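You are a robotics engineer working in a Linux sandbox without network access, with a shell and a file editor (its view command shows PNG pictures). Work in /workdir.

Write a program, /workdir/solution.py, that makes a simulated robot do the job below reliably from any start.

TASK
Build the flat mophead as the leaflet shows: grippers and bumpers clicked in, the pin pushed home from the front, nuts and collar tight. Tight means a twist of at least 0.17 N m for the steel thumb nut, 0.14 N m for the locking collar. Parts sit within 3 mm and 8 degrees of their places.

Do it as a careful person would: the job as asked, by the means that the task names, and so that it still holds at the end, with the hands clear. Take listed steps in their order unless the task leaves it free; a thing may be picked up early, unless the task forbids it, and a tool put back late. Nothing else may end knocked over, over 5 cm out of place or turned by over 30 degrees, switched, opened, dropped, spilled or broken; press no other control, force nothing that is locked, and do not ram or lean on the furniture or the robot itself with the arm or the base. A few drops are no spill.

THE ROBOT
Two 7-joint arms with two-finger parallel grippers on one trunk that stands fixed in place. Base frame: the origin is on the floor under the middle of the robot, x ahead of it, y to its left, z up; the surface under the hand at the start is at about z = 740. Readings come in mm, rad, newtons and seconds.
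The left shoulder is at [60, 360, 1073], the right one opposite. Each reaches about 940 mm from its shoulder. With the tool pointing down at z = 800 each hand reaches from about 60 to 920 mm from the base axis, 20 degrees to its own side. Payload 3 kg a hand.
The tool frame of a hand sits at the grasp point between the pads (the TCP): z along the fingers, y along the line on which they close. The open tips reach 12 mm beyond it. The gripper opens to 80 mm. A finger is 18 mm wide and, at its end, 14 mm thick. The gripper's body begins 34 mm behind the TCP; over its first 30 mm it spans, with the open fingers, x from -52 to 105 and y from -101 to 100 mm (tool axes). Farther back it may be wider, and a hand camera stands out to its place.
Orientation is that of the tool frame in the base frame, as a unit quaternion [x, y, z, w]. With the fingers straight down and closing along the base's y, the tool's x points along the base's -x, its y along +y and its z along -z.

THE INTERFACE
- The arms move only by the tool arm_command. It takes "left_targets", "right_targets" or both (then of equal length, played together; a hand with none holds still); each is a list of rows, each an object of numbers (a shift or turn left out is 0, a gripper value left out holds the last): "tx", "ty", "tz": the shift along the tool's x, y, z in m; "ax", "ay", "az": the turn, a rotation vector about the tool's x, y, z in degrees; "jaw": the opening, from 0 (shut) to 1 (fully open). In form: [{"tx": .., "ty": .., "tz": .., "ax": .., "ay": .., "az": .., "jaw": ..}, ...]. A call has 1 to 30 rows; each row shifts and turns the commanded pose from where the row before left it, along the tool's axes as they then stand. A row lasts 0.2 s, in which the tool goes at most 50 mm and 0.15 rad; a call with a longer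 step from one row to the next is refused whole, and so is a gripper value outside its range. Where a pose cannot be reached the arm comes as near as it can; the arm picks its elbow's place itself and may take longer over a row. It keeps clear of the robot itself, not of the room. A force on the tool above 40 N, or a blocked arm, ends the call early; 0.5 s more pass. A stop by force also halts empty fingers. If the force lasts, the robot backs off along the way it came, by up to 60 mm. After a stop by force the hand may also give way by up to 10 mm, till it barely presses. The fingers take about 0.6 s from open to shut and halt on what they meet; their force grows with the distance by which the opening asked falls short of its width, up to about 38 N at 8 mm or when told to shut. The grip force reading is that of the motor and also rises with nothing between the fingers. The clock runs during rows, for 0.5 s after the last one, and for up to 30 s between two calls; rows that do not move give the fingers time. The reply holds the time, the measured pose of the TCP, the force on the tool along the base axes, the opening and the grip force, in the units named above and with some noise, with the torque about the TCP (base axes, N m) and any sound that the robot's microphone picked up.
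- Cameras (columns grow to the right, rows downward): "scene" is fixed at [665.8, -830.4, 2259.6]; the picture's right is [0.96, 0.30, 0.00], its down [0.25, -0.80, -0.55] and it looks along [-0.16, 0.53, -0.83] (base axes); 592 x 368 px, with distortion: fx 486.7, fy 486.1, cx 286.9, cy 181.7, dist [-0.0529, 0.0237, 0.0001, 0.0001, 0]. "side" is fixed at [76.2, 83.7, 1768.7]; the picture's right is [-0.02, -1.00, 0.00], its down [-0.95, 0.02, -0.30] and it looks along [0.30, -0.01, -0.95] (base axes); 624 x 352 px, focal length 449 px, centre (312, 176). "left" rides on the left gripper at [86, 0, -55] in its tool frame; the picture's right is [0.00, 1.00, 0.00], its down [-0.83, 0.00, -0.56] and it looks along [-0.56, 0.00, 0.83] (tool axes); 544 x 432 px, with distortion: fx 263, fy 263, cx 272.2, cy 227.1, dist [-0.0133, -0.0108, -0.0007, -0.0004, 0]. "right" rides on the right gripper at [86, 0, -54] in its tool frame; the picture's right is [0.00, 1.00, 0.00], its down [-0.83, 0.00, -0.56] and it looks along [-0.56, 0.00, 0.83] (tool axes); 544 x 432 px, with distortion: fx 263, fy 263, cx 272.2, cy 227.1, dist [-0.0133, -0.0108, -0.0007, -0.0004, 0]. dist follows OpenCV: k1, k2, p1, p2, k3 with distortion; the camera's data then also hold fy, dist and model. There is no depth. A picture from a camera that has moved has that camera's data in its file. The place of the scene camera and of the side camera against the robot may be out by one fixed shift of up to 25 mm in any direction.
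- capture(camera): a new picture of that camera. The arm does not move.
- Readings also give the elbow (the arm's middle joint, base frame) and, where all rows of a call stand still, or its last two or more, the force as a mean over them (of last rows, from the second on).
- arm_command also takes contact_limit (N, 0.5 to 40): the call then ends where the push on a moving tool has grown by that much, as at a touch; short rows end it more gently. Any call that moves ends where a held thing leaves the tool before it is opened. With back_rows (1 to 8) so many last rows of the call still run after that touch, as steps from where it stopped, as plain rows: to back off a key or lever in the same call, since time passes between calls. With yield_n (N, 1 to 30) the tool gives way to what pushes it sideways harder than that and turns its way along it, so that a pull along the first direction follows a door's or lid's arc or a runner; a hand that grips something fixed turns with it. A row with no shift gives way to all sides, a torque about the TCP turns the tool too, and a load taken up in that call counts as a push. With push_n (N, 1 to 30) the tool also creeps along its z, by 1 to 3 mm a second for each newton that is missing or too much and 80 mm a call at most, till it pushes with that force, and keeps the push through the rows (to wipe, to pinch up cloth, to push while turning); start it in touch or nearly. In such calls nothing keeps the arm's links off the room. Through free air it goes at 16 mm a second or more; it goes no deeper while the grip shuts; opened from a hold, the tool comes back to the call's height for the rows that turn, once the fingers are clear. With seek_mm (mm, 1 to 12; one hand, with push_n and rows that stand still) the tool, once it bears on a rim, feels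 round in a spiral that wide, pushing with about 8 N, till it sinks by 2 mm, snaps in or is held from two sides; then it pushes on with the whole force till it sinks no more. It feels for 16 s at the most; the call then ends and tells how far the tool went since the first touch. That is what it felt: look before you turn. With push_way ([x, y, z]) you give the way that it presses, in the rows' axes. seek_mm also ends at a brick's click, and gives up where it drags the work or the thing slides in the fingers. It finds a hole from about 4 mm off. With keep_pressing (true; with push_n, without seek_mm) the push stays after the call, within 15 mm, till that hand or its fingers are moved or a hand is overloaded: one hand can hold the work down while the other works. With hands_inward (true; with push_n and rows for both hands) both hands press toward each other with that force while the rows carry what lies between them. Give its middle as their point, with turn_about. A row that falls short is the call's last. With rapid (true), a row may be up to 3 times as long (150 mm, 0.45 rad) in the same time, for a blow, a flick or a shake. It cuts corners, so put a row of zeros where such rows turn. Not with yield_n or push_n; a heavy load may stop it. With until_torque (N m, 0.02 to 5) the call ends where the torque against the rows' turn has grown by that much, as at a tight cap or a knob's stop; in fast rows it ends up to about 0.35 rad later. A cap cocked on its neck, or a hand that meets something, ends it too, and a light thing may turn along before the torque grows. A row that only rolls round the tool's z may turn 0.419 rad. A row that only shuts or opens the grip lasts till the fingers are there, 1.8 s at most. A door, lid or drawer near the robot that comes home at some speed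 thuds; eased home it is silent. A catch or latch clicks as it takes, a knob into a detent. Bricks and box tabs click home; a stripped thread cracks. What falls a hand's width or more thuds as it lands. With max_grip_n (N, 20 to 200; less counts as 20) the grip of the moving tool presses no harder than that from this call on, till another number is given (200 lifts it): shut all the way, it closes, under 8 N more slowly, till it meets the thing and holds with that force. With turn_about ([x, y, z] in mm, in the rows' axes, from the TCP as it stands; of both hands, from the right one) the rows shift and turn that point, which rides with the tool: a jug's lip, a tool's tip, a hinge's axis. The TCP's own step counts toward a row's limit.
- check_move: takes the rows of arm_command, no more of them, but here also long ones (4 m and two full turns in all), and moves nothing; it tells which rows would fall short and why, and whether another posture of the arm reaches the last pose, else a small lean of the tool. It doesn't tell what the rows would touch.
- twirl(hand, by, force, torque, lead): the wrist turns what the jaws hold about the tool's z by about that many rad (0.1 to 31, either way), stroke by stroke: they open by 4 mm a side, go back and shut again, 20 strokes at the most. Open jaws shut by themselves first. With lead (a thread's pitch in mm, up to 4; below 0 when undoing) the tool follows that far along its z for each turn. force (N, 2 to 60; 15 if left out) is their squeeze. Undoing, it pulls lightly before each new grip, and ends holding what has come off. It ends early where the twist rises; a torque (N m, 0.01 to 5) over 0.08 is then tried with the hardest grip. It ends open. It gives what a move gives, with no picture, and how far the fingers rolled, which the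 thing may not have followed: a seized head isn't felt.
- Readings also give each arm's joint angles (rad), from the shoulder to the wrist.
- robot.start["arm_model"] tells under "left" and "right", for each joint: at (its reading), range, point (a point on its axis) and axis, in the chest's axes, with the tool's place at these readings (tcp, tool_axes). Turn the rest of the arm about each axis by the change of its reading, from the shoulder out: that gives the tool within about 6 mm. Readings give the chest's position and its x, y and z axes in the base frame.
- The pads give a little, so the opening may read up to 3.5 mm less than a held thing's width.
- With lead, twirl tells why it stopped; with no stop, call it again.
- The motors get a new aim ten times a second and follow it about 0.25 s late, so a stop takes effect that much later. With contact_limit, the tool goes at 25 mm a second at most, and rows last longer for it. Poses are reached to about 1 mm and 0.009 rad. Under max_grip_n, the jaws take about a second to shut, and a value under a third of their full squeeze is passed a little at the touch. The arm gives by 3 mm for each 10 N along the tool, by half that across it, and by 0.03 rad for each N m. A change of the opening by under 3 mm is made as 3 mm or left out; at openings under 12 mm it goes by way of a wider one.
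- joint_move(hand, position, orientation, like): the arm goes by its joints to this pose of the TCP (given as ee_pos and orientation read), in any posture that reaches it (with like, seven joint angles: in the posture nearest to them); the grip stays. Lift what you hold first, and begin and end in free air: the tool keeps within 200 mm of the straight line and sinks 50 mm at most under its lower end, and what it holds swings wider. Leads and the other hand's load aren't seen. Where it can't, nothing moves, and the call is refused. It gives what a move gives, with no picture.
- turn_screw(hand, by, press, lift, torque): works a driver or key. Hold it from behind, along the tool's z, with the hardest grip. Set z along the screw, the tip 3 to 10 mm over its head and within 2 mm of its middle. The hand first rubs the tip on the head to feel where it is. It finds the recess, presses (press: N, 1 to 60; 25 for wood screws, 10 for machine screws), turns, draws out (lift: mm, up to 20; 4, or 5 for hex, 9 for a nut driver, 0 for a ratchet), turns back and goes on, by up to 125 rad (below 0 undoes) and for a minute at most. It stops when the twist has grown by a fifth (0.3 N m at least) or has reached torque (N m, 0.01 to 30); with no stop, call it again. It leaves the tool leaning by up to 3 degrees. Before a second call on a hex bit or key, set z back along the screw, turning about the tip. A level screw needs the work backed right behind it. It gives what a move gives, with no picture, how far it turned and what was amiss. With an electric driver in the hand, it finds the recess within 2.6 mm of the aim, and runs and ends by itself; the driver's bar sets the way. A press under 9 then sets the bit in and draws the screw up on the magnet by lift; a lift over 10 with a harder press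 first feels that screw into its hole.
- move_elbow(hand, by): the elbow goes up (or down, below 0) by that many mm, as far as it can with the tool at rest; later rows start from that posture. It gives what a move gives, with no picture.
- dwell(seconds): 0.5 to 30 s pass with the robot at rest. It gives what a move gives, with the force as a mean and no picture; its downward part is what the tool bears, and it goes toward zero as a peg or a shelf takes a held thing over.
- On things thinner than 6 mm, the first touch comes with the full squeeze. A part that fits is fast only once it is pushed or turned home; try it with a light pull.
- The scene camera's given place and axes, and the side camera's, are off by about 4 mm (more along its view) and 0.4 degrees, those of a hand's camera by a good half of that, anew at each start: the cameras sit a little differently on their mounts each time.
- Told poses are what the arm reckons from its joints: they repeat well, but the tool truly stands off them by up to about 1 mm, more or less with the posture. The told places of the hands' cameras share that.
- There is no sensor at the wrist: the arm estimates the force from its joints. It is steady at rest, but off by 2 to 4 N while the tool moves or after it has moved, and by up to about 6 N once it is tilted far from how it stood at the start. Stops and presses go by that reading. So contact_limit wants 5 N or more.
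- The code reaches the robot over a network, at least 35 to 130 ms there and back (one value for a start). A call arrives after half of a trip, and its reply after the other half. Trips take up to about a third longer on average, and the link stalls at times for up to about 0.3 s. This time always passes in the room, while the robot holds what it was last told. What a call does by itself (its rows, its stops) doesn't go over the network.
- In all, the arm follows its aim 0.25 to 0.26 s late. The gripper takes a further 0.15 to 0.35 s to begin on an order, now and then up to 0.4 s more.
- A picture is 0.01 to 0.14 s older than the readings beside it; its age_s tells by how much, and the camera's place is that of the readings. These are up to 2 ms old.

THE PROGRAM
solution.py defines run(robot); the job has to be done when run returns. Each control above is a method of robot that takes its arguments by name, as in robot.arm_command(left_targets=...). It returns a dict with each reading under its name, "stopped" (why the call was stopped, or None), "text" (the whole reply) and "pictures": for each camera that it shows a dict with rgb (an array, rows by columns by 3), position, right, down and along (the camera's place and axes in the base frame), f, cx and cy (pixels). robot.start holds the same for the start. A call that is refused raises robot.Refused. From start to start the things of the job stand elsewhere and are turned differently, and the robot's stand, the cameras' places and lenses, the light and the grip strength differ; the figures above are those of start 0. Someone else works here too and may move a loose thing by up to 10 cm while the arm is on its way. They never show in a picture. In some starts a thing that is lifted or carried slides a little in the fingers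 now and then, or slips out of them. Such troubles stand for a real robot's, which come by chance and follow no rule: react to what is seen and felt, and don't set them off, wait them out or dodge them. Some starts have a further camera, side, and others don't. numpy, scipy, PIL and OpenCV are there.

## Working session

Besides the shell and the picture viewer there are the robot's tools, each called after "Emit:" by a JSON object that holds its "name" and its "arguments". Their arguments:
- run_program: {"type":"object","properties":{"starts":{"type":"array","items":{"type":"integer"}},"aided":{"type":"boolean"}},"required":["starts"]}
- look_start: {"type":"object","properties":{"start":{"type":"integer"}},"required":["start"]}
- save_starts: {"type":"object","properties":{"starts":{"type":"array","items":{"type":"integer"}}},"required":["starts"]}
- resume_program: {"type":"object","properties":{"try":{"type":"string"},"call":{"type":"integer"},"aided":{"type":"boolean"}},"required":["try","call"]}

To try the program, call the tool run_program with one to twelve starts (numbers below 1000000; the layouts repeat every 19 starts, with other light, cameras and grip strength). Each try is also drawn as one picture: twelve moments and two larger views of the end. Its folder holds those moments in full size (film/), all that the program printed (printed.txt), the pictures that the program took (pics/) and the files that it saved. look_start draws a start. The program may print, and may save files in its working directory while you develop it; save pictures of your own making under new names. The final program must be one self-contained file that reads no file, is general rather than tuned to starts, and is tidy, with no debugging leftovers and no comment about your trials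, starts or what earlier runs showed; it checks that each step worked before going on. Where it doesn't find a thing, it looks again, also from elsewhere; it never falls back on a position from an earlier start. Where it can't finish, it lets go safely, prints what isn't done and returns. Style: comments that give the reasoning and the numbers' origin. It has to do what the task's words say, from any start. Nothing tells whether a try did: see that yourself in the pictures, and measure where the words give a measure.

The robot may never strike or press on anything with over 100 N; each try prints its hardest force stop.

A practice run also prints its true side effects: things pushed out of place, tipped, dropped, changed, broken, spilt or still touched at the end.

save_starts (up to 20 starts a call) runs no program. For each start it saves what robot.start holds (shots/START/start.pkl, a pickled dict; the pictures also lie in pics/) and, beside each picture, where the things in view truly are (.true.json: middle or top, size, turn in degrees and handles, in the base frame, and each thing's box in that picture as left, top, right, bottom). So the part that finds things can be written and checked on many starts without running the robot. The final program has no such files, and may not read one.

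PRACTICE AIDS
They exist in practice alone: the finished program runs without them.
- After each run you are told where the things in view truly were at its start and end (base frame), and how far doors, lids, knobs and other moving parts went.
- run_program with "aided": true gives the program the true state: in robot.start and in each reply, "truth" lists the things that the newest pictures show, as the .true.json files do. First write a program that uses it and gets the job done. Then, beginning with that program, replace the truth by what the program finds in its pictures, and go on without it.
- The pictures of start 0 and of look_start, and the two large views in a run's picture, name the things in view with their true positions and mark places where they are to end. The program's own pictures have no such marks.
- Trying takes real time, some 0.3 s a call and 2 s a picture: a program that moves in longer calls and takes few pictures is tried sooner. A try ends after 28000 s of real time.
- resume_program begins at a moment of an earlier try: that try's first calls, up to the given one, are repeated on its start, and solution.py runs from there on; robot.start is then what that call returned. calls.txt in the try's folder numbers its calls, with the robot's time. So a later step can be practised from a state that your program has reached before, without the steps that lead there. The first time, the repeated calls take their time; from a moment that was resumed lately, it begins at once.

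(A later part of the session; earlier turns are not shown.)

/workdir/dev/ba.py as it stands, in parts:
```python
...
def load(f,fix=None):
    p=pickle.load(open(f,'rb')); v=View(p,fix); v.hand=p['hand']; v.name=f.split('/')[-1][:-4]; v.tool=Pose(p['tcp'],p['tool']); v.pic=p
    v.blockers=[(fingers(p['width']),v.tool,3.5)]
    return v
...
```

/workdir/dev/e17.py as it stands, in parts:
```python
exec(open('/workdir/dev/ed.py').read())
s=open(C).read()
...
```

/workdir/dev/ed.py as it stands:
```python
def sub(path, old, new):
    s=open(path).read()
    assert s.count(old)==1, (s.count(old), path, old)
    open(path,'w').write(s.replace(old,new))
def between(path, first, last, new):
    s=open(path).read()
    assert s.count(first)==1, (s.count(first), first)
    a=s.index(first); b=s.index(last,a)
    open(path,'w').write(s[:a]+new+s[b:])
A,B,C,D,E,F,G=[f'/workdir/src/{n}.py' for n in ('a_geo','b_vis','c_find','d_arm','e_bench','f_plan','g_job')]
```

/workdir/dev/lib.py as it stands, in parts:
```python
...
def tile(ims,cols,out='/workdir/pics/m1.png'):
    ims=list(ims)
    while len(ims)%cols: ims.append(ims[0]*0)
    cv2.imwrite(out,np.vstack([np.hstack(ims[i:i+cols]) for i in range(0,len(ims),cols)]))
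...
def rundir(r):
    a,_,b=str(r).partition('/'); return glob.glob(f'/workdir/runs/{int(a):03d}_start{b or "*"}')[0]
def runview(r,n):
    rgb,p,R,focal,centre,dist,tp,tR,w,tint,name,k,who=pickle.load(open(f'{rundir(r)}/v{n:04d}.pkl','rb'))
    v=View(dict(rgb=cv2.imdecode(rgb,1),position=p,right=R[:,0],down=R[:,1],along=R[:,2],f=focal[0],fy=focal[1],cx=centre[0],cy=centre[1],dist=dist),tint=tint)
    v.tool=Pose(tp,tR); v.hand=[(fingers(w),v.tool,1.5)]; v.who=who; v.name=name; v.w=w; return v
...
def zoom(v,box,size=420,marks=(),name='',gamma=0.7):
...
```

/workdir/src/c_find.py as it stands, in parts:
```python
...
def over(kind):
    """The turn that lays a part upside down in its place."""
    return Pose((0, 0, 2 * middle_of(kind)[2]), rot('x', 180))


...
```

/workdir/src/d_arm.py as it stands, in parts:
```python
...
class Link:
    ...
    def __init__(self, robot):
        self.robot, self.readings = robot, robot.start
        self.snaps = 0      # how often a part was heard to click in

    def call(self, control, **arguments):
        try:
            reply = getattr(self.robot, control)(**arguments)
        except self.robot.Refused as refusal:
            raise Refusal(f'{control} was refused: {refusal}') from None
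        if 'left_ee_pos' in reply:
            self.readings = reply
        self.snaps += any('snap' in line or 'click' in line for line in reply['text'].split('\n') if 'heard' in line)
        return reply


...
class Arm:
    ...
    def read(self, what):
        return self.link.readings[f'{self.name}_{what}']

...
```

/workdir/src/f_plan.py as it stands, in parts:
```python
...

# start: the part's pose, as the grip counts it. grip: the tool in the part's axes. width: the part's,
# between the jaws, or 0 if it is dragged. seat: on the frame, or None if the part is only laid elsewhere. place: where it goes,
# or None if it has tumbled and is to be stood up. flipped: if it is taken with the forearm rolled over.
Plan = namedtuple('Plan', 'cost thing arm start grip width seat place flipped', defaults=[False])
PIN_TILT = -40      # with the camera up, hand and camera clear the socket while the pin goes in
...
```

```bash
cd /workdir && export OMP_NUM_THREADS=1 && python3 - <<'E'
exec(open('dev/ed.py').read())
sub(D,"""        self.snaps += any('snap' in line or 'click' in line for line in reply['text'].split('\\n') if 'heard' in line)
""","""        sounds = ' '.join(line for line in reply['text'].split('\\n') if 'heard' in line)
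        self.snaps += ('snap' in sounds or 'click' in sounds) - ('pop' in sounds)
""")
sub(D,"# how often a part was heard to click in","# how many parts were heard to click in, and not to pop out again")
between(F,"# start: the part's pose, as","Plan = namedtuple","""# start: the part's pose, as the grip counts it. grip: the tool in the part's axes. width: the part's between
# the jaws, or 0 if it is dragged. seat: on the frame, or None if the part is only laid elsewhere. place: where it
# goes, or None if it has tumbled and is to be stood up. flipped: if it is taken with the forearm rolled over.
""")
E
python3 dev/lg.py 49/166 358 376 '^(?!.*(survey|fix|try_routes|STEP)).*$' 170 | grep -v "FIT refit" | head -40; python3 dev/lg.py 49/163 424 436 '^(?!.*(FIT|survey|fix|try_routes|STEP)).*$' 170
```

```text
358 PLAN clamp (clamp (4.9) left grasp (786.2 124.9 755.0 -4.3 0.0) w 52.4 seat None tool (787.5 290.0 755.0 -90.0 0.0) tipped False (786.2 124.9 740.0 85.7 0.0))
362 take L 1 (785.7 125.0 869.8 -4.4 0.3) F[-1. 0.7 0.1] w64.6
364 take L 3 (787.2 123.2 800.7 -6.2 0.5) F[-1.3 0.2 -0.5] w64.6
365 FIT take held (788.2 123.5 740.0 83.6 0.0) 0.00 n 0 d [0 0 0 0 0 0.]
365 FIT take held (787.9 123.7 757.4 -96.4 0.0) 0.06 n 248 d [ 0.15 -0.36 -0.61 0 0 0 ]
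366 take L 2 (788.6 123.7 784.6 -6.2 0.1) F[0.4 0.8 0.3] w64.6
367 take L 8 {cl: 8} (788.4 124.0 755.2 -6.2 0.1) F[0.2 0.5 0.4] w64.6
368 shut L 1 (788.4 123.9 755.3 -6.7 0.1) F[-0.5 -0.2 0.5] w52.4
369 FIT measure_grip clamp (788.4 123.5 740.4 83.7 0.0) 0.88 n 162 d [-0.31 -0.16 0.41 0 0 0.08]
369 FIT measure_grip clamp (788.4 123.6 740.4 83.7 0.0) 0.86 n 162 d [-0.29 -0.2 0.38 0 0 0.11]
369 FIT sight_load held (788.2 123.8 755.4 -6.7 0.7) 0.91 n 177 d [ 0.2 -0.03 -0.2 0.04 0.61 0.06]
369 FIT sight_load held (788.2 123.8 755.5 -6.7 0.7) 0.90 n 177 d [ 0.21 -0.03 -0.21 0.04 0.63 0.05]
370 grip L 2 (789.0 123.6 781.4 -6.7 0.2) F[-0.1 1.4 -1.8] w52.4
373 FIT sight_load held (787.4 289.3 816.6 -90.6 0.7) 0.34 n 180 d [-0.16 0.03 -2.06 -0.08 -0.54 0.02]
373 FIT sight_load held (787.4 289.6 815.2 -90.6 2.2) 0.15 n 177 d [ 0.15 0.02 -0.65 -0.1 -2.03 0.05]
373 FIT sight_load held (787.4 289.7 815.5 -90.6 3.0) 0.14 n 177 d [-2.58 -0.01 1.13 -0.04 -2.34 0.01]
373 FIT sight_load held (787.4 288.2 816.4 -90.6 4.3) 0.34 n 176 d [ 1.92 0.02 0.22 0.06 5.01 -0.01]
373 FIT sight_load held (787.4 289.5 815.1 -90.6 2.1) 0.15 n 177 d [ 0.27 -0.01 -1.53 -0.05 -1.35 0.02]
373 FIT sight_load held (787.4 289.2 817.5 -90.6 0.3) 0.33 n 177 d [-0.09 0.01 2.09 0.02 0.84 -0.01]
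373 FIT sight_load held (787.4 288.1 816.2 -90.6 5.7) 0.33 n 175 d [-1.17 0.02 0.26 0.02 1.36 0 ]
373 FIT sight_load held (787.4 289.3 817.6 -90.6 0.3) 0.32 n 176 d [-0.1 0.01 -0.99 0.01 5.59 -0.03]
373 FIT sight_load held (787.4 289.7 815.5 -90.6 3.0) 0.14 n 177 d [-2.58 -0.01 1.13 -0.04 -2.34 0.01]
373 FIT sight_load held (787.4 288.2 816.4 -90.6 4.3) 0.34 n 176 d [ 1.92 0.02 0.22 0.06 5.01 -0.01]
373 FIT sight_load held (787.4 289.5 815.1 -90.6 2.1) 0.15 n 177 d [ 0.27 -0.01 -1.53 -0.05 -1.35 0.02]
373 FIT sight_load held (787.4 289.2 817.5 -90.6 0.3) 0.33 n 177 d [-0.09 0.01 2.09 0.02 0.84 -0.01]
373 FIT sight_load held (787.4 288.1 816.2 -90.6 5.7) 0.33 n 175 d [-1.17 0.02 0.26 0.02 1.36 0 ]
373 FIT sight_load held (787.4 289.3 817.6 -90.6 0.3) 0.32 n 176 d [-0.1 0.01 -0.99 0.01 5.59 -0.03]
373 PRINT Trouble in fitting clamp 1: the clamp has shifted far in the fingers.
374 stand_clear L 8 {cl: 15} (787.4 289.5 849.8 -90.6 0.1) F[ 0.5 0.4 -2.1] w52.2
424 take L 1 (657.5 -38.6 926.6 2.1 0.3) F[ 0.7 0.7 -0.1] w43.4
426 take L 3 (658.9 -38.4 857.8 0.5 0.3) F[-1. 1.6 0.8] w43.4
428 take L 2 (657.8 -38.6 841.5 -0.0 0.3) F[0.9 1.1 1.2] w43.4
429 take L 8 {cl: 8} (658.7 -37.8 812.0 0.0 0.3) F[0.3 0.2 3. ] w43.4
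430 shut L 1 (658.7 -37.8 812.1 0.0 0.3) F[0.3 0 2.9] w31.7
432 grip L 2 (658.2 -38.7 838.0 0.0 0.3) F[-0.5 -0.3 -2.4] w27.6
433 set_down L 30 {cl: 6} (658.7 -38.7 837.2 0.0 0.3) F[ 0.1 -0.1 -1.7] w27.4 STOP3 touch
434 let_go L 1 (658.7 -38.7 837.2 0.0 0.3) F[-0.1 -0.1 -1.9] w37.4
434 PRINT Trouble in fitting the socket: the socket slides down in the fingers.
435 stand_clear L 1 (658.7 -38.7 837.1 0.0 0.3) F[-0.2 0 -1.9] w43.4
436 stand_clear L 2 (658.5 -39.0 886.3 0.0 0.3) F[-0.6 -0.6 0.2] w43.4
```

```bash
cd /workdir && export OMP_NUM_THREADS=1 && python3 - <<'E'
exec(open('/workdir/dev/lib.py').read())
F=pickle.load(open(rundir('49/166')+'/fits.pkl','rb')); ims=[]
for n in (369,373):
    v=runview('49/166',n); f=max([f for f in F if f[0]==n and f[1]=='held'],key=lambda f:f[5])
    ims+= [zoom(v,(150,190,390,430),300,m,str(n)) for m in ((),f[6])]
tile(ims,4)
E
```

```text
(no output)
```

View /workdir/pics/m1.png

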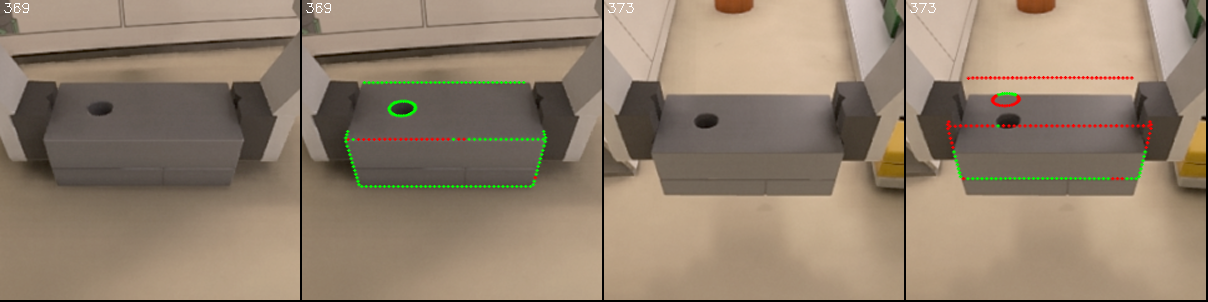

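```bash
cd /workdir && cp -r src keep/src_050 && wc -l src/*.py && cat dev/mk.sh && cat dev/final.sh && cat dev/x_drop2.py
```

```text
   354 src/a_geo.py
   227 src/b_vis.py
   306 src/c_find.py
   212 src/d_arm.py
   236 src/e_bench.py
   337 src/f_plan.py
   596 src/g_job.py
  2268 total
#!/bin/bash
# development build: sources + hooks (+ extra python lines given as arguments)
cd /workdir; cat src/[a-g]_*.py dev/debug.py > solution.py; for l in "$@"; do echo "$l" >> solution.py; done; python3 -m py_compile solution.py
#!/bin/bash
cd /workdir; cat src/[a-g]_*.py > solution.py; python3 -m py_compile solution.py

_mount = Job.mount; _dropped = Counter(); _rng = [None]
def _dropping(job, plan):
    arm, kind = plan.arm, plan.thing.kind
    if _rng[0] is None: _rng[0] = np.random.default_rng(int(abs(job.link.robot.start['pictures']['left']['rgb'].astype(int).sum()) % 100000))
    rng = _rng[0]
    if _dropped[kind] >= DROPS.get(kind, (0, 0))[0]: return _mount(job, plan)
    _dropped[kind] += 1
    if rng.uniform() > DROPS[kind][1]: return _mount(job, plan)
    goal = (job.bench.frame.pose @ plan.seat).p + (0, 0, PARTS[kind].entry + 45 + PARTS[kind].height)
    start = arm.pose.at_height(max(arm.pose.p[2], TABLE + 65))
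    for extra in (0, 30, 60, 100):
        a, b = start.raised(extra), Pose(goal + (0, 0, extra * 0.5), start.R)
        if arm.side * b.p[1] < -100: b.p[1] = -100 * arm.side
        way = [Pose(a.p + (b.p - a.p) * s, a.R) for s in np.linspace(0, 1, 12)]
        boxes = hand(arm.width) + [Box((-45, 45), (-20, 20), (0, PARTS[kind].height + 3))]
        if min(job.bench.rooms(w, boxes).min() for w in way) > 5: break
    arm.go(a)
    n = max(3, int(norm(b.p - a.p) / 32)); k = int(rng.uniform(0.3, 0.95) * n)
    rows = [as_row(a.to(Pose(a.p + (b.p - a.p) / n, a.R))) for _ in range(n)] + [dict(STILL) for _ in range(3)]
    rows[max(0, k - 2)]['jaw'] = (arm.width + 4) / 80
    arm.load = None
    arm.rows(rows)
    raise Trouble('DROP ' + kind)
Job.mount = _dropping
_td = Job.to_do
def _until(self):
    for name, step in _td(self):
        if UNTIL and UNTIL in name: return
        yield name, step
Job.to_do = _until
UNTIL = None
```

```bash
cd /workdir && cat src/g_job.py
```

```text
# ---------------------------------------------------------------------------------------------
# The job
# ---------------------------------------------------------------------------------------------

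# The fork and the socket sit with play, so what goes onto them is aimed at them, not at the frame.
BASES = {'socket': ('fork', FORK_SEAT, (3, 3, 1, 1, 0.3, 1)), 'pin': ('fork', FORK_SEAT, (2, 2, 1, 0.3, 0.3, 1)),
         'collar': ('socket', SOCKET_SEAT, (3, 3, 1, 1, 1, 1))}
# The x, y and tilt of the left hand. From these, each spot of the table shows at least twice, past the fingers.
LOOKOUTS = [(440, 370, -20), (440, 250, -32), (440, 125, -20), (670, 125, -20), (620, 210, 0), (620, 370, 0), (670, 370, -20)]
TRIES = 8       # for each step


class Job:
    def __init__(self, robot):
        self.link = Link(robot)
        self.arms = [Arm(self.link, name) for name in ('left', 'right')]
        self.bench = Bench()
        self.planner = Planner(self.bench, self.arms)
        self.surveys = 0
        self.pin_is_free = False

    # Getting about and looking round

    def other(self, arm):
        return self.arms[arm is self.arms[0]]

    def try_routes(self, arm, goal, flipped=False):
        for start, end, joints in itertools.islice(self.planner.routes(arm, goal, flipped), 8):
            arm.go(start)
            if arm.posture(end, joints):
                # A load may have swivelled on the way, and hang lower.
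                arm.go(goal, contact_limit=12)
                return True
        return False

    def travel(self, arm, goal, flipped=False):
        if not self.try_routes(arm, goal, flipped):
            self.park(arm)
            if not self.try_routes(arm, goal, flipped):
                raise Trouble(f'there is no clear way for the {arm.name} hand')

    def park(self, arm):
        if norm(arm.pose.to(arm.parked)) > 5 and not self.try_routes(arm, arm.parked):
            # With no way known to be clear, the one that begins high is the safest.
            arm.line(arm.pose.at_height(max(arm.pose.p[2], TABLE + 220)))
            arm.swing(arm.parked)

    def survey(self, leniency=0.0):
        """Each hand looks down on its half of the table from the lookouts; every other time, from beside them."""
        shift = np.array([-30, -45, 0]) * (self.surveys % 2)
        self.surveys += 1
        views = []
        for arm in self.arms:
            self.park(arm)
        for arm in self.arms:
            arm.jaw(80)
            own = []
            for x, y, tilt in LOOKOUTS + shift:
                arm.swing(downward((x, y * arm.side, arm.parked.p[2]), 0, tilt))
                own.append(arm.look())
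            arm.swing(arm.parked)
            if arm.tint is None:
                arm.calibrate(own)
            views += own
        self.bench.survey(views, leniency)

    def refit(self, thing, views):
        """Places a loose part more exactly. From afar, the socket's turn and the clamp's ends are in doubt.
        If it lies flat, the table fixes its height, so that the last view is enough."""
        kind, yaws = thing.kind, {'socket': range(0, 180, 30), 'clamp': (0, 180)}.get(thing.kind, (0,))
        askew = is_askew(kind, thing.pose)
        views = views if askew else views[-1:]
        fits = [fit_widely(views, thing.shape, thing.pose @ level(0, 0, 0, yaw), slack_at_rest(kind, thing.pose, 4, 8),
                           self.bench.hiding(thing)) for yaw in yaws]
        best = max(fits, key=lambda fit: fit.share + 0.03 * (fit is fits[0]))
        # On the frame, chance meets up to 0.6 of the edges of a nut that isn't there.
        if best.share < (0.6 if kind == 'nut' and len(views) > 1 else 0.42):
            raise Trouble(f'the {PARTS[kind].name} is not where it was')
        if askew and len(views) == 1:
            # One picture misjudges depth, so the part goes along the line of sight to the height that it had.
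            seen = best.pose(middle_of(kind))
            sight = seen - views[0].camera.p
            best.pose = best.pose.moved(sight * (thing.middle[2] - seen[2]) / sight[2])
        thing.move(best.pose if kind == 'pin' or askew else best.pose.at_height(thing.pose.p[2]))

    def refit_frame(self, view, others):
        """The frame is loose, and work on it shifts it by a few mm."""
        frame = self.bench.frame

        def fit_from(*shift):
            return fit_shape([view], frame.shape, frame.pose @ level(*shift), (3, 3, 1.5, 0.3, 0.3, 1), others, (8, 5, 3, 2))

        fit = fit_from(0, 0, 0)
        if fit.count < 40:
            return      # too little of it is in view to tell anything
        if fit.share < 0.6:
            fit = best_fit(fit_from(*shift) for shift in mesh((-8, 0, 8), (-8, 0, 8), [0], (-2.5, 0, 2.5)))
        if fit.share < 0.5:
            raise Trouble('the frame is not where it was')
        frame.move(level(*fit.pose.p[:2], TABLE, fit.pose.yaw))

    # Taking and leaving

    def approach(self, planning):
        """Plans, looks from high up and from near by, and plans anew till the part lies as the plan has it."""
        def is_near(pose, planned):
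            return norm(planned.to(pose)[:3]) < 8 and norm(planned.to(pose)[3:]) < 12

        for _ in range(4):
            plan = planning()
            if plan is None:
                raise Trouble('the part was not found, or no hand can get at it')
            arm, thing = plan.arm, plan.thing
            thing.move(plan.start)
            self.bench.sought.add(thing)
            self.park(self.other(arm))
            self.travel(arm, (plan.start @ plan.grip).raised(115), plan.flipped)
            arm.jaw(plan.width + 12)
            high = arm.look()
            self.bench.check_unmoved(high)
            self.refit(thing, [high])
            if is_near(thing.pose, plan.start):
                arm.go((thing.pose @ plan.grip).raised(45), rest=1)
                near = arm.look()
                self.refit(thing, [high, near])
                if thing.tipped or thing.kind in self.bench.handled:
                    thing.move(settled(thing.kind, true_way_up([near], thing.kind, thing.pose)))
            if is_near(thing.pose, plan.start):
                return plan
        raise Trouble(f'the {PARTS[thing.kind].name} looks different each time')

    def take(self, plan):
        arm, thing = plan.arm, plan.thing
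        grasp = thing.pose @ plan.grip
        # The way down lies in the jaws' plane, which leans only for a part that has tumbled.
        arm.go(grasp.raised(30).moved(-30 * grasp.R[2, 1] * grasp.R[:, 1]), stride=8)
        if arm.feel(grasp, 8, 4):
            if arm.pose.p[2] > grasp.p[2] + 4:
                raise Trouble(f'something is in the way at the {PARTS[thing.kind].name}')
            arm.go(arm.pose.raised(1))
        self.grip(arm, thing, plan.width)

    def drag(self, plan):
        """Draws or rolls a part out of a tight place, under the shut tips."""
        arm, top = plan.arm, plan.thing.pose @ plan.grip
        self.bench.handled.add(plan.thing.kind)
        arm.jaw(0)
        arm.go(top.raised(12))
        if not arm.feel(top.raised(-5)):
            raise Trouble(f'the tips do not meet the {PARTS[plan.thing.kind].name}')
        arm.line(arm.pose, arm.pose.moved(plan.place.p - plan.start.p), stride=3, push_n=6)
        arm.withdraw()
        self.survey()

    def shut(self, arm, thing, width):
        self.bench.handled.add(thing.kind)
        arm.jaw(0)
        if abs(arm.width - width) > 2.5:
            raise Trouble(f'the jaws shut on {arm.width} mm, not on the {PARTS[thing.kind].name}')

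    def grip(self, arm, thing, width):
        """Shuts the jaws, measures the part's pose in them while the table still fixes its height, and lifts it."""
        self.shut(arm, thing, width)
        view = arm.look()
        arm.load, arm.inhand, arm.held_width = thing, self.measure_grip(view, thing), arm.width
        self.bench.loose.remove(thing)
        arm.sighted = self.sight_load(arm, view, arm.inhand)
        arm.go(arm.pose.raised(26), stride=15)      # clear of the socket's stand
        if abs(arm.width - arm.held_width) > 3:
            self.set_down(arm)
            raise Trouble(f'the {PARTS[thing.kind].name} slides down in the fingers')

    def measure_grip(self, view, thing):
        """The pose in the tool's axes of a part that has been gripped, and thereby drawn to the jaws' middle."""
        pose, slack = thing.pose, slack_at_rest(thing.kind, thing.pose, 2, 3)
        if thing.kind == 'pin':
            # The highlight along its shaft passes for an edge, so the fit is held to the jaws' line.
            pose, slack = Pose(pose.p, rot('z', wrap(view.tool.yaw - pose.yaw, 180)) @ pose.R), (2, 0.1, 1.5, 0, 4, 0.7)
        if not thing.tipped:
            pose = pose.moved(-view.tool.inv(pose.p)[1] * view.tool.R[:, 1])
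        return view.tool.inv @ fit_widely([view], thing.shape, pose, slack, self.bench.hiding(thing)).pose

    def sight_load(self, arm, view, inhand):
        """The held part's pose in the tool as one picture gives it. It can slide along the pads and
        swivel between them."""
        shape = [Placed(solid, inhand, True) for solid in arm.load.shape]
        fit = fit_widely([view], shape, view.tool, (3, 0.15, 3, 0.5, 5, 0.5))
        return Fit(view.tool.inv @ fit.pose @ inhand, fit.share, fit.edges)

    def follow_load(self, arm, view):
        """Checks that the part is still held. One picture misjudges depth, so only a plain shift of
        the outline from where it was first seen counts as a slide."""
        name = PARTS[arm.load.kind].name
        if abs(arm.width - arm.held_width) > 3:
            raise Trouble(f'the {name} has slipped from the fingers')
        now = self.sight_load(arm, view, arm.sighted.pose)
        slide = now.pose @ arm.sighted.pose.inv
        slid = any(np.abs(e.misses(view.tool @ slide) - e.misses(view.tool)).max() > 2.5 for e in now.edges)
        # A like background takes away up to 40 % of the edges; a new pose has to be better proven.
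        if now.share < (0.75 if slid else 0.5) * arm.sighted.share:
            raise Trouble(f'the {name} has shifted far in the fingers')
        if slid:
            arm.inhand, arm.sighted = slide @ arm.inhand, now
        return [(arm.load.shape, view.tool @ arm.inhand)]

    def let_go(self, arm, gap=10):
        thing, pose = arm.load, arm.pose @ arm.inhand
        arm.load = None
        arm.jaw(arm.width + gap)
        return thing, pose

    def set_down(self, arm):
        """Puts the load down by feel, however it sits in the jaws."""
        arm.feel(arm.pose.at_height(TABLE), 6, 2.5)
        self.let_go(arm)

    def lay(self, arm, place, gap=10):
        """Sets the load on the table and opens the jaws."""
        self.travel(arm, (place @ arm.inhand.inv).raised(60))
        self.follow_load(arm, arm.look())
        goal = place @ arm.inhand.inv
        arm.feel(goal.raised(5), 8, 4) or arm.feel(goal.raised(-4))
        if arm.pose.p[2] > goal.p[2] + 7:
            self.bench.fixed.append(clutter(place.p[:2] + mesh((-20, 20), (-20, 20))))
            raise Trouble('the free spot is taken')
        thing, pose = self.let_go(arm, gap)
        thing.move(at_rest(thing.kind, pose.p[:2], place.yaw))
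        self.bench.loose.append(thing)
        return thing

    def move_aside(self, plan):
        if not plan.width:
            return self.drag(plan)
        self.take(plan)
        if plan.place is None:
            return self.stand_up(plan.arm)
        self.lay(plan.arm, plan.place)
        plan.arm.withdraw()

    def stand_up(self, arm):
        """Stands a part that had tumbled on the table, and looks for what it may have hidden."""
        if not stands_up(arm.inhand.inv, arm.width, 5):
            arm = self.hand_over(arm)
        self.lay(arm, self.planner.putting_down(arm))
        arm.withdraw()
        self.survey()

    def hand_over(self, giver):
        """Passes the load to the other hand, which takes it by its top, and returns that hand."""
        taker, thing = self.other(giver), giver.load
        plan = self.planner.meeting(giver, thing.kind, giver.inhand.inv, giver.width)
        if plan is None:
            raise Trouble(f'the other hand has no room to take the {PARTS[thing.kind].name}')
        _, offer, grip, width = plan
        self.travel(giver, offer @ BACK)
        taker.jaw(width + 12)
        self.travel(taker, offer @ giver.inhand @ grip @ BACK)
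        try:
            giver.go(offer, rest=1)
            self.follow_load(giver, giver.look())
            grasp = giver.pose @ giver.inhand @ grip
            taker.go(grasp @ Pose((0, 0, -45)), rest=1)
            if taker.feel(grasp, 8, 4):
                raise Trouble(f'the {taker.name} hand does not pass round the {PARTS[thing.kind].name}')
            self.shut(taker, thing, width)
            giver.load, taker.load, taker.inhand, taker.held_width = None, thing, grip.inv, taker.width
        finally:
            empty = giver if taker.load else taker
            empty.jaw(empty.width + 10)
            empty.line(empty.pose @ BACK, stride=10)
            self.park(empty)
        taker.sighted = self.sight_load(taker, taker.look(), taker.inhand)
        return taker

    # Putting together

    def aim(self, arm, seat, turn=Pose()):
        """Looks, and tells where the tool must be for its load to sit in the seat."""
        view, kind = arm.look(), arm.load.kind
        held = self.follow_load(arm, view)
        self.refit_frame(view, held)
        place = self.bench.frame.pose @ seat
        if kind == 'pin' and not self.bench.socket_stands([view], held):
            raise Trouble('the socket does not stand in the fork')
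        if kind in BASES:
            seen = self.seat_by_base(view, kind, seat, held)
            place = level(*seen.p[:2], seen.p[2] if kind == 'pin' else place.p[2], seen.yaw)
        return place @ turn @ arm.inhand.inv

    def seat_by_base(self, view, kind, seat, others=()):
        """Where a seat is, going by the part that carries it."""
        base, base_seat, slack = BASES[kind]
        fit = self.bench.fit_built([view], base, base_seat, slack, others)
        if fit.share < 0.4:
            raise Trouble(f'the {PARTS[base].name} is not in its place')
        return fit.pose @ base_seat.inv @ seat

    def mount(self, plan):
        """Lowers the held part into its seat, pushes it home and lets go."""
        arm, kind, seat, snaps = plan.arm, plan.thing.kind, plan.seat, self.link.snaps
        part, start = PARTS[kind], seat.raised(THREADS[kind].length if kind in THREADS else 0)
        turn = level(0, 0, 0, plan.place.yaw - (self.bench.frame.pose @ seat).yaw)
        goal = self.bench.frame.pose @ start @ turn @ arm.inhand.inv
        self.travel(arm, goal.raised(part.entry + 45))
        goal = self.aim(arm, start, turn)
        for _ in range(3):
            arm.go(goal.raised(part.entry + 10), rest=1)
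            goal = self.aim(arm, start, turn)
            if self.lower(arm, goal, kind):
                break
            arm.feel(arm.pose.at_height(goal.p[2] + part.entry + 10), 10, 4)
        else:
            raise Trouble(f'the {part.name} does not go in')
        self.let_go(arm)
        self.bench.set_built(self.bench.built + [(kind, seat)])
        arm.withdraw()
        if kind in CLICKED and self.link.snaps > snaps:
            self.bench.fast.append(seat)
        else:
            self.inspect(arm, kind, seat, start @ turn)

    def lower(self, arm, goal, kind):
        """Goes down till the part bears, pushes, and tells if it got home. On a rim it feels round for the way in."""
        part, snaps = PARTS[kind], self.link.snaps

        def home():
            return self.link.snaps > snaps or arm.pose.p[2] - goal.p[2] < 2.5

        arm.go(goal.raised(part.entry + 3), stride=3)
        arm.feel(goal.raised(-4))
        if kind in CLICKED or not home():
            # A part that has only caught on a chamfer goes on; a search would then drag the frame about.
            arm.push(part.push)
        if not home():
            arm.push(8, seek_mm=4)
            if kind in CLICKED:
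                arm.push(part.push)
        return home()

    def inspect(self, arm, kind, seat, expected):
        """Checks by sight that a part has stayed where it was left."""
        view = arm.look()
        self.refit_frame(view, [])
        fit = self.bench.fit_built([view], kind, seat, (2, 2, 2, 1, 1, 2 * (kind not in ROUND)), offsets=[seat.inv @ expected])
        if fit.share < 0.3 or norm((self.bench.frame.pose @ expected).to(fit.pose)[:3]) > 5:
            self.bench.strike_off(seat)
            raise Trouble(f'the {PARTS[kind].name} does not sit in its place')

    def press(self, kind, seat):
        """Clicks in, with the shut tips, a part that was not heard to click in the fingers."""
        plan = self.planner.pressing(kind, seat)
        if plan is None:
            raise Trouble(f'no hand has room to press the {PARTS[kind].name}')
        _, arm, top = plan
        snaps = self.link.snaps
        self.park(self.other(arm))
        self.travel(arm, top.raised(45))
        arm.jaw(0)
        for force in (30, 33, 33):
            arm.go(top.raised(9))
            arm.feel(top.raised(-4))
            arm.push(force)
            if self.link.snaps > snaps:
                break
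        else:
            print(f'A {PARTS[kind].name} made no click when pressed; it may have been in already.')
        arm.go(top.raised(50))
        self.bench.fast.append(seat)

    def screw(self, kind, seat):
        """Screws a nut or the collar down in strokes, and tightens it."""
        thread, width = THREADS[kind], PARTS[kind].holds[0][3]
        tcp = (self.bench.frame.pose @ seat).raised(thread.height).p
        plan = self.planner.screwing(kind, tcp)
        if plan is None:
            raise Trouble(f'no hand has room to turn the {PARTS[kind].name}')
        _, arm, yaw, stroke = plan
        self.park(self.other(arm))
        self.travel(arm, downward(tcp, yaw).raised(50))
        arm.jaw(width + 10)
        view = arm.look()
        self.bench.check_unmoved(view)
        self.refit_frame(view, [])
        heights = [level(0, 0, up) for up in np.linspace(0, thread.length, 3)]
        fit = self.bench.fit_built([view], kind, seat, (2, 2, 1, 0, 0, 0), offsets=heights)
        if fit.share < 0.5:
            raise Trouble(f'the {PARTS[kind].name} is not on its thread')
        ready = downward((*fit.pose.p[:2], tcp[2]), yaw)
        arm.go(ready.raised(25))
        if arm.feel(ready, 8, 4) and arm.pose.p[2] > tcp[2] + 3:
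            raise Trouble(f'the fingers do not pass round the {PARTS[kind].name}')

        def twist(angle, torque):
            """One stroke at a time, so that the hand stays where it has room. Tells if the torque was met."""
            reply = self.link.call('twirl', hand=arm.name, by=np.radians(angle), torque=torque, lead=thread.pitch)
            arm.go(ready)
            return 'torque asked' in (reply['stopped'] or '')

        if not any(twist(stroke, thread.tight) for _ in range(int(2 * 360 * thread.length / thread.pitch / stroke))):
            raise Trouble(f'the {PARTS[kind].name} does not get tight')
        # Half as much again for margin, or as much as the pads can give before they slip.
        twist(30, 1.6 * thread.tight)
        arm.withdraw()
        self.inspect(arm, kind, seat, seat)
        self.bench.fast.append(seat)
        if kind == 'collar':
            self.bench.fast.remove(PIN_SEAT)    # twisting the collar works the pin out a little

    def insert_pin(self, plan):
        arm, helper = plan.arm, self.other(plan.arm)
        self.regrip_pin(plan)
        self.travel(arm, self.bench.frame.pose @ PIN_SEAT @ Pose((-PIN_STANDOFF, 0, 0)) @ arm.inhand.inv, flipped=True)
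        goal = self.aim(arm, PIN_SEAT)
        way = (self.bench.frame.pose @ PIN_SEAT).R[:, 0]
        try:
            self.hold_frame(helper)
            self.feed_pin(arm, goal, way)
            self.let_go(arm)
            self.bench.set_built(self.bench.built + [('pin', PIN_SEAT)])
            arm.go(arm.pose.moved(-30 * way), rest=1)
            self.push_pin_home(arm, 0)
        finally:
            helper.line(helper.pose.raised(70))
            self.park(helper)
            arm.line(arm.pose.moved(-20 * way), stride=10)      # so that the hand can rise past the socket

    def regrip_pin(self, plan):
        """Lays the pin at the planned spot, and takes it again at the slant at which it goes in."""
        arm = plan.arm
        # The jaws open by 2 mm a side only, so that the pin can't roll off while the hand tilts.
        pin = self.lay(arm, plan.place, 4)
        arm.go(arm.pose.raised(2), (pin.pose @ PIN_HOLD).raised(3), rest=1)
        self.refit(pin, [arm.look()])
        grasp = at_rest('pin', pin.pose.p[:2], plan.place.yaw) @ PIN_HOLD
        arm.go(grasp.raised(3))
        if arm.feel(grasp.raised(-4), 5, 1):
            arm.go(arm.pose.raised(1.2), rest=1)
        self.grip(arm, pin, plan.width)

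    def feed_pin(self, arm, goal, way):
        """Aims, and feeds the held pin through the fork and the socket till it is all but home."""
        def gap():
            return (goal.p - arm.pose.p) @ way

        def is_in(within):
            """A pin that has slid off the cheek also gets ahead, but off the hole's line."""
            return gap() < within and norm(np.cross(goal.p - arm.pose.p, way)) < 5

        for _ in range(3):
            for ahead in (50, 41):
                arm.go(goal.moved(-ahead * way), rest=1)
                goal = self.aim(arm, PIN_SEAT)
            arm.go(goal.moved(-36 * way), rest=1)
            arm.feel(goal.moved(2 * way), 6)
            if not is_in(28):
                arm.push(12, way, seek_mm=3)
            if is_in(28):
                # It catches as it enters the rear cheek. The held frame stands 14 N.
                arm.feel(goal.moved(4 * way), PARTS['pin'].push, 1)
            if is_in(8):
                return
            arm.line(arm.pose.moved((gap() - 50) * way), stride=3)
        raise Trouble('the pin does not go in')

    def hold_frame(self, arm):
        """Presses the loose frame to the table, on a rear gripper, turned to keep clear of the other hand."""
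        frame = self.bench.frame.pose
        top = downward(frame((-arm.side * RING_X, RING_Y, PLATE + CLICKED['gripper'] + TIPS)), frame.yaw + 90 - arm.side * 140)
        arm.jaw(0)
        self.travel(arm, top.raised(70))
        arm.go(top.raised(6))
        arm.feel(top.raised(-4))
        arm.push(30, keep_pressing=True)

    def push_pin_home(self, arm, least):
        """With the hand in front of the pin: pushes it in with the shut tips, so many times at least
        and till it is seen to be home. A picture places its head to about 1.5 mm."""
        for pushes in range(4):
            view = arm.look()
            self.refit_frame(view, [])
            home, fit = self.seat_by_base(view, 'pin', PIN_SEAT), self.bench.fit_pin([view])
            if fit.share < 0.4:
                raise Trouble('the pin is not in the fork')
            out = -home.to(fit.pose)[0]
            if out < 2.5 and pushes >= least:
                self.bench.fast.append(PIN_SEAT)
                return
            # At this slant the tips' front edge lies 15 mm ahead of the TCP and 3.7 mm under it.
            touch = level(*home.p, home.yaw) @ downward((-PIN_HEAD - 15, 0, 3.7), 180, PIN_TILT)
            way, back = home.R[:, 0], arm.pose
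            arm.jaw(0)
            arm.go(touch.moved(-(out + 6) * way), rest=1)
            arm.feel(touch.moved(1.5 * way), 6 + out, 1)
            arm.go(back, rest=1)
            arm.jaw(30)
        raise Trouble('the pin is not home')

    def return_to_pin(self):
        before = self.bench.frame.pose @ PIN_SEAT @ Pose((-35, 0, 0)) @ PIN_HOLD
        best = cheapest((self.planner.cost(arm, before, 30, [self.bench.frame], (0, 50), True), arm) for arm in self.arms)
        if best is None:
            raise Trouble('no hand gets in front of the pin')
        arm = best[1]
        self.park(self.other(arm))
        arm.jaw(30)
        self.travel(arm, before.moved(before.R[:, 2] * (-30, -30, 0)), flipped=True)
        arm.go(before, rest=1)
        self.push_pin_home(arm, 1)

    # The steps, and what is done when one goes wrong

    def free_pin(self):
        if self.planner.freeing_pin():
            self.move_aside(self.approach(self.planner.freeing_pin))
        self.pin_is_free = True

    def fit_part(self, kind):
        """Puts one more part of a kind on the frame, after any moves that it takes to get at it."""
        moved = []
        self.bench.expect(kind)
        while len(moved) < 6:
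            plan = self.approach(lambda: self.planner.next_move(kind, moved) or self.planner.dragging())
            if plan.seat is not None:
                self.take(plan)
                return self.insert_pin(plan) if kind == 'pin' else self.mount(plan)
            self.move_aside(plan)
            moved.append(plan.thing)
        raise Trouble(f'no hand can get at the {PARTS[kind].name}')

    def to_do(self):
        """The steps that remain, in the leaflet's order, each with its name."""
        if not self.pin_is_free:
            yield 'making room for the pin', self.free_pin
        for kind, part in PARTS.items():
            seats = [seat for built, seat in self.bench.built if built == kind]
            names = [f'{part.name} {k + 1}' if len(part.seats) > 1 else f'the {part.name}' for k in range(len(part.seats))]
            for name, seat in zip(names, seats):
                if seat in self.bench.fast:
                    continue
                if kind in CLICKED:
                    yield f'clicking in {name}', functools.partial(self.press, kind, seat)
                elif kind in THREADS:
                    yield f'tightening {name}', functools.partial(self.screw, kind, seat)
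                elif kind == 'pin':
                    yield 'pushing the pin home', self.return_to_pin
            for name in names[len(seats):]:
                yield f'fitting {name}', functools.partial(self.fit_part, kind)

    def stand_clear(self, anywhere=False):
        """Lays what is held at a free place, or just where it is, and takes the hands away."""
        for arm in sorted(self.arms, key=lambda arm: arm.pose.p[2]):
            if arm.load and arm.width > 8:
                if not anywhere:
                    arm.feel(arm.pose.at_height(max(arm.pose.p[2], TABLE + 110)), 15, 5)
                    self.travel(arm, (self.planner.putting_down(arm) @ arm.inhand.inv).raised(60))
                self.set_down(arm)
            arm.load = None
            if arm.pose.p[2] < TABLE + 160:
                arm.jaw(arm.width + 6)
                arm.line(arm.pose.raised(50))
            self.park(arm)

    def work(self):
        """Does step after step. After a trouble it clears the hands, looks round anew and sees what remains."""
        troubles, in_doubt = Counter(), True
        while True:
            name, step = next(self.to_do(), (None, None))
            if step is None or troubles[name] == TRIES:
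                return
            try:
                if in_doubt:
                    self.stand_clear(anywhere=troubles[name] > 3)
                    self.survey(0.04 * np.clip(troubles[name] - 1, 0, 4))
                else:
                    step()
                    self.bench.handled.clear()
                in_doubt = False
            except (Trouble, ValueError) as trouble:    # the latter from a picture with nothing to measure in it
                print(f'Trouble in {name}: {trouble}.')
                troubles[name] += 1
                in_doubt = True


def run(robot):
    job = Job(robot)
    job.work()
    for anywhere in (False, True):
        try:
            job.stand_clear(anywhere)
            break
        except Trouble as trouble:
            print(f'The hands are not clear: {trouble}.')
    undone = [name for name, _ in job.to_do()]
    print(f"Not done: {', '.join(undone)}." if undone else 'The mophead is built.')
```

```bash
cd /workdir && dev/mk.sh "$(cat dev/x_drop2.py)" "DROPS={k:(1,0.5) for k in PARTS}" && echo ok
```

```text
ok
```

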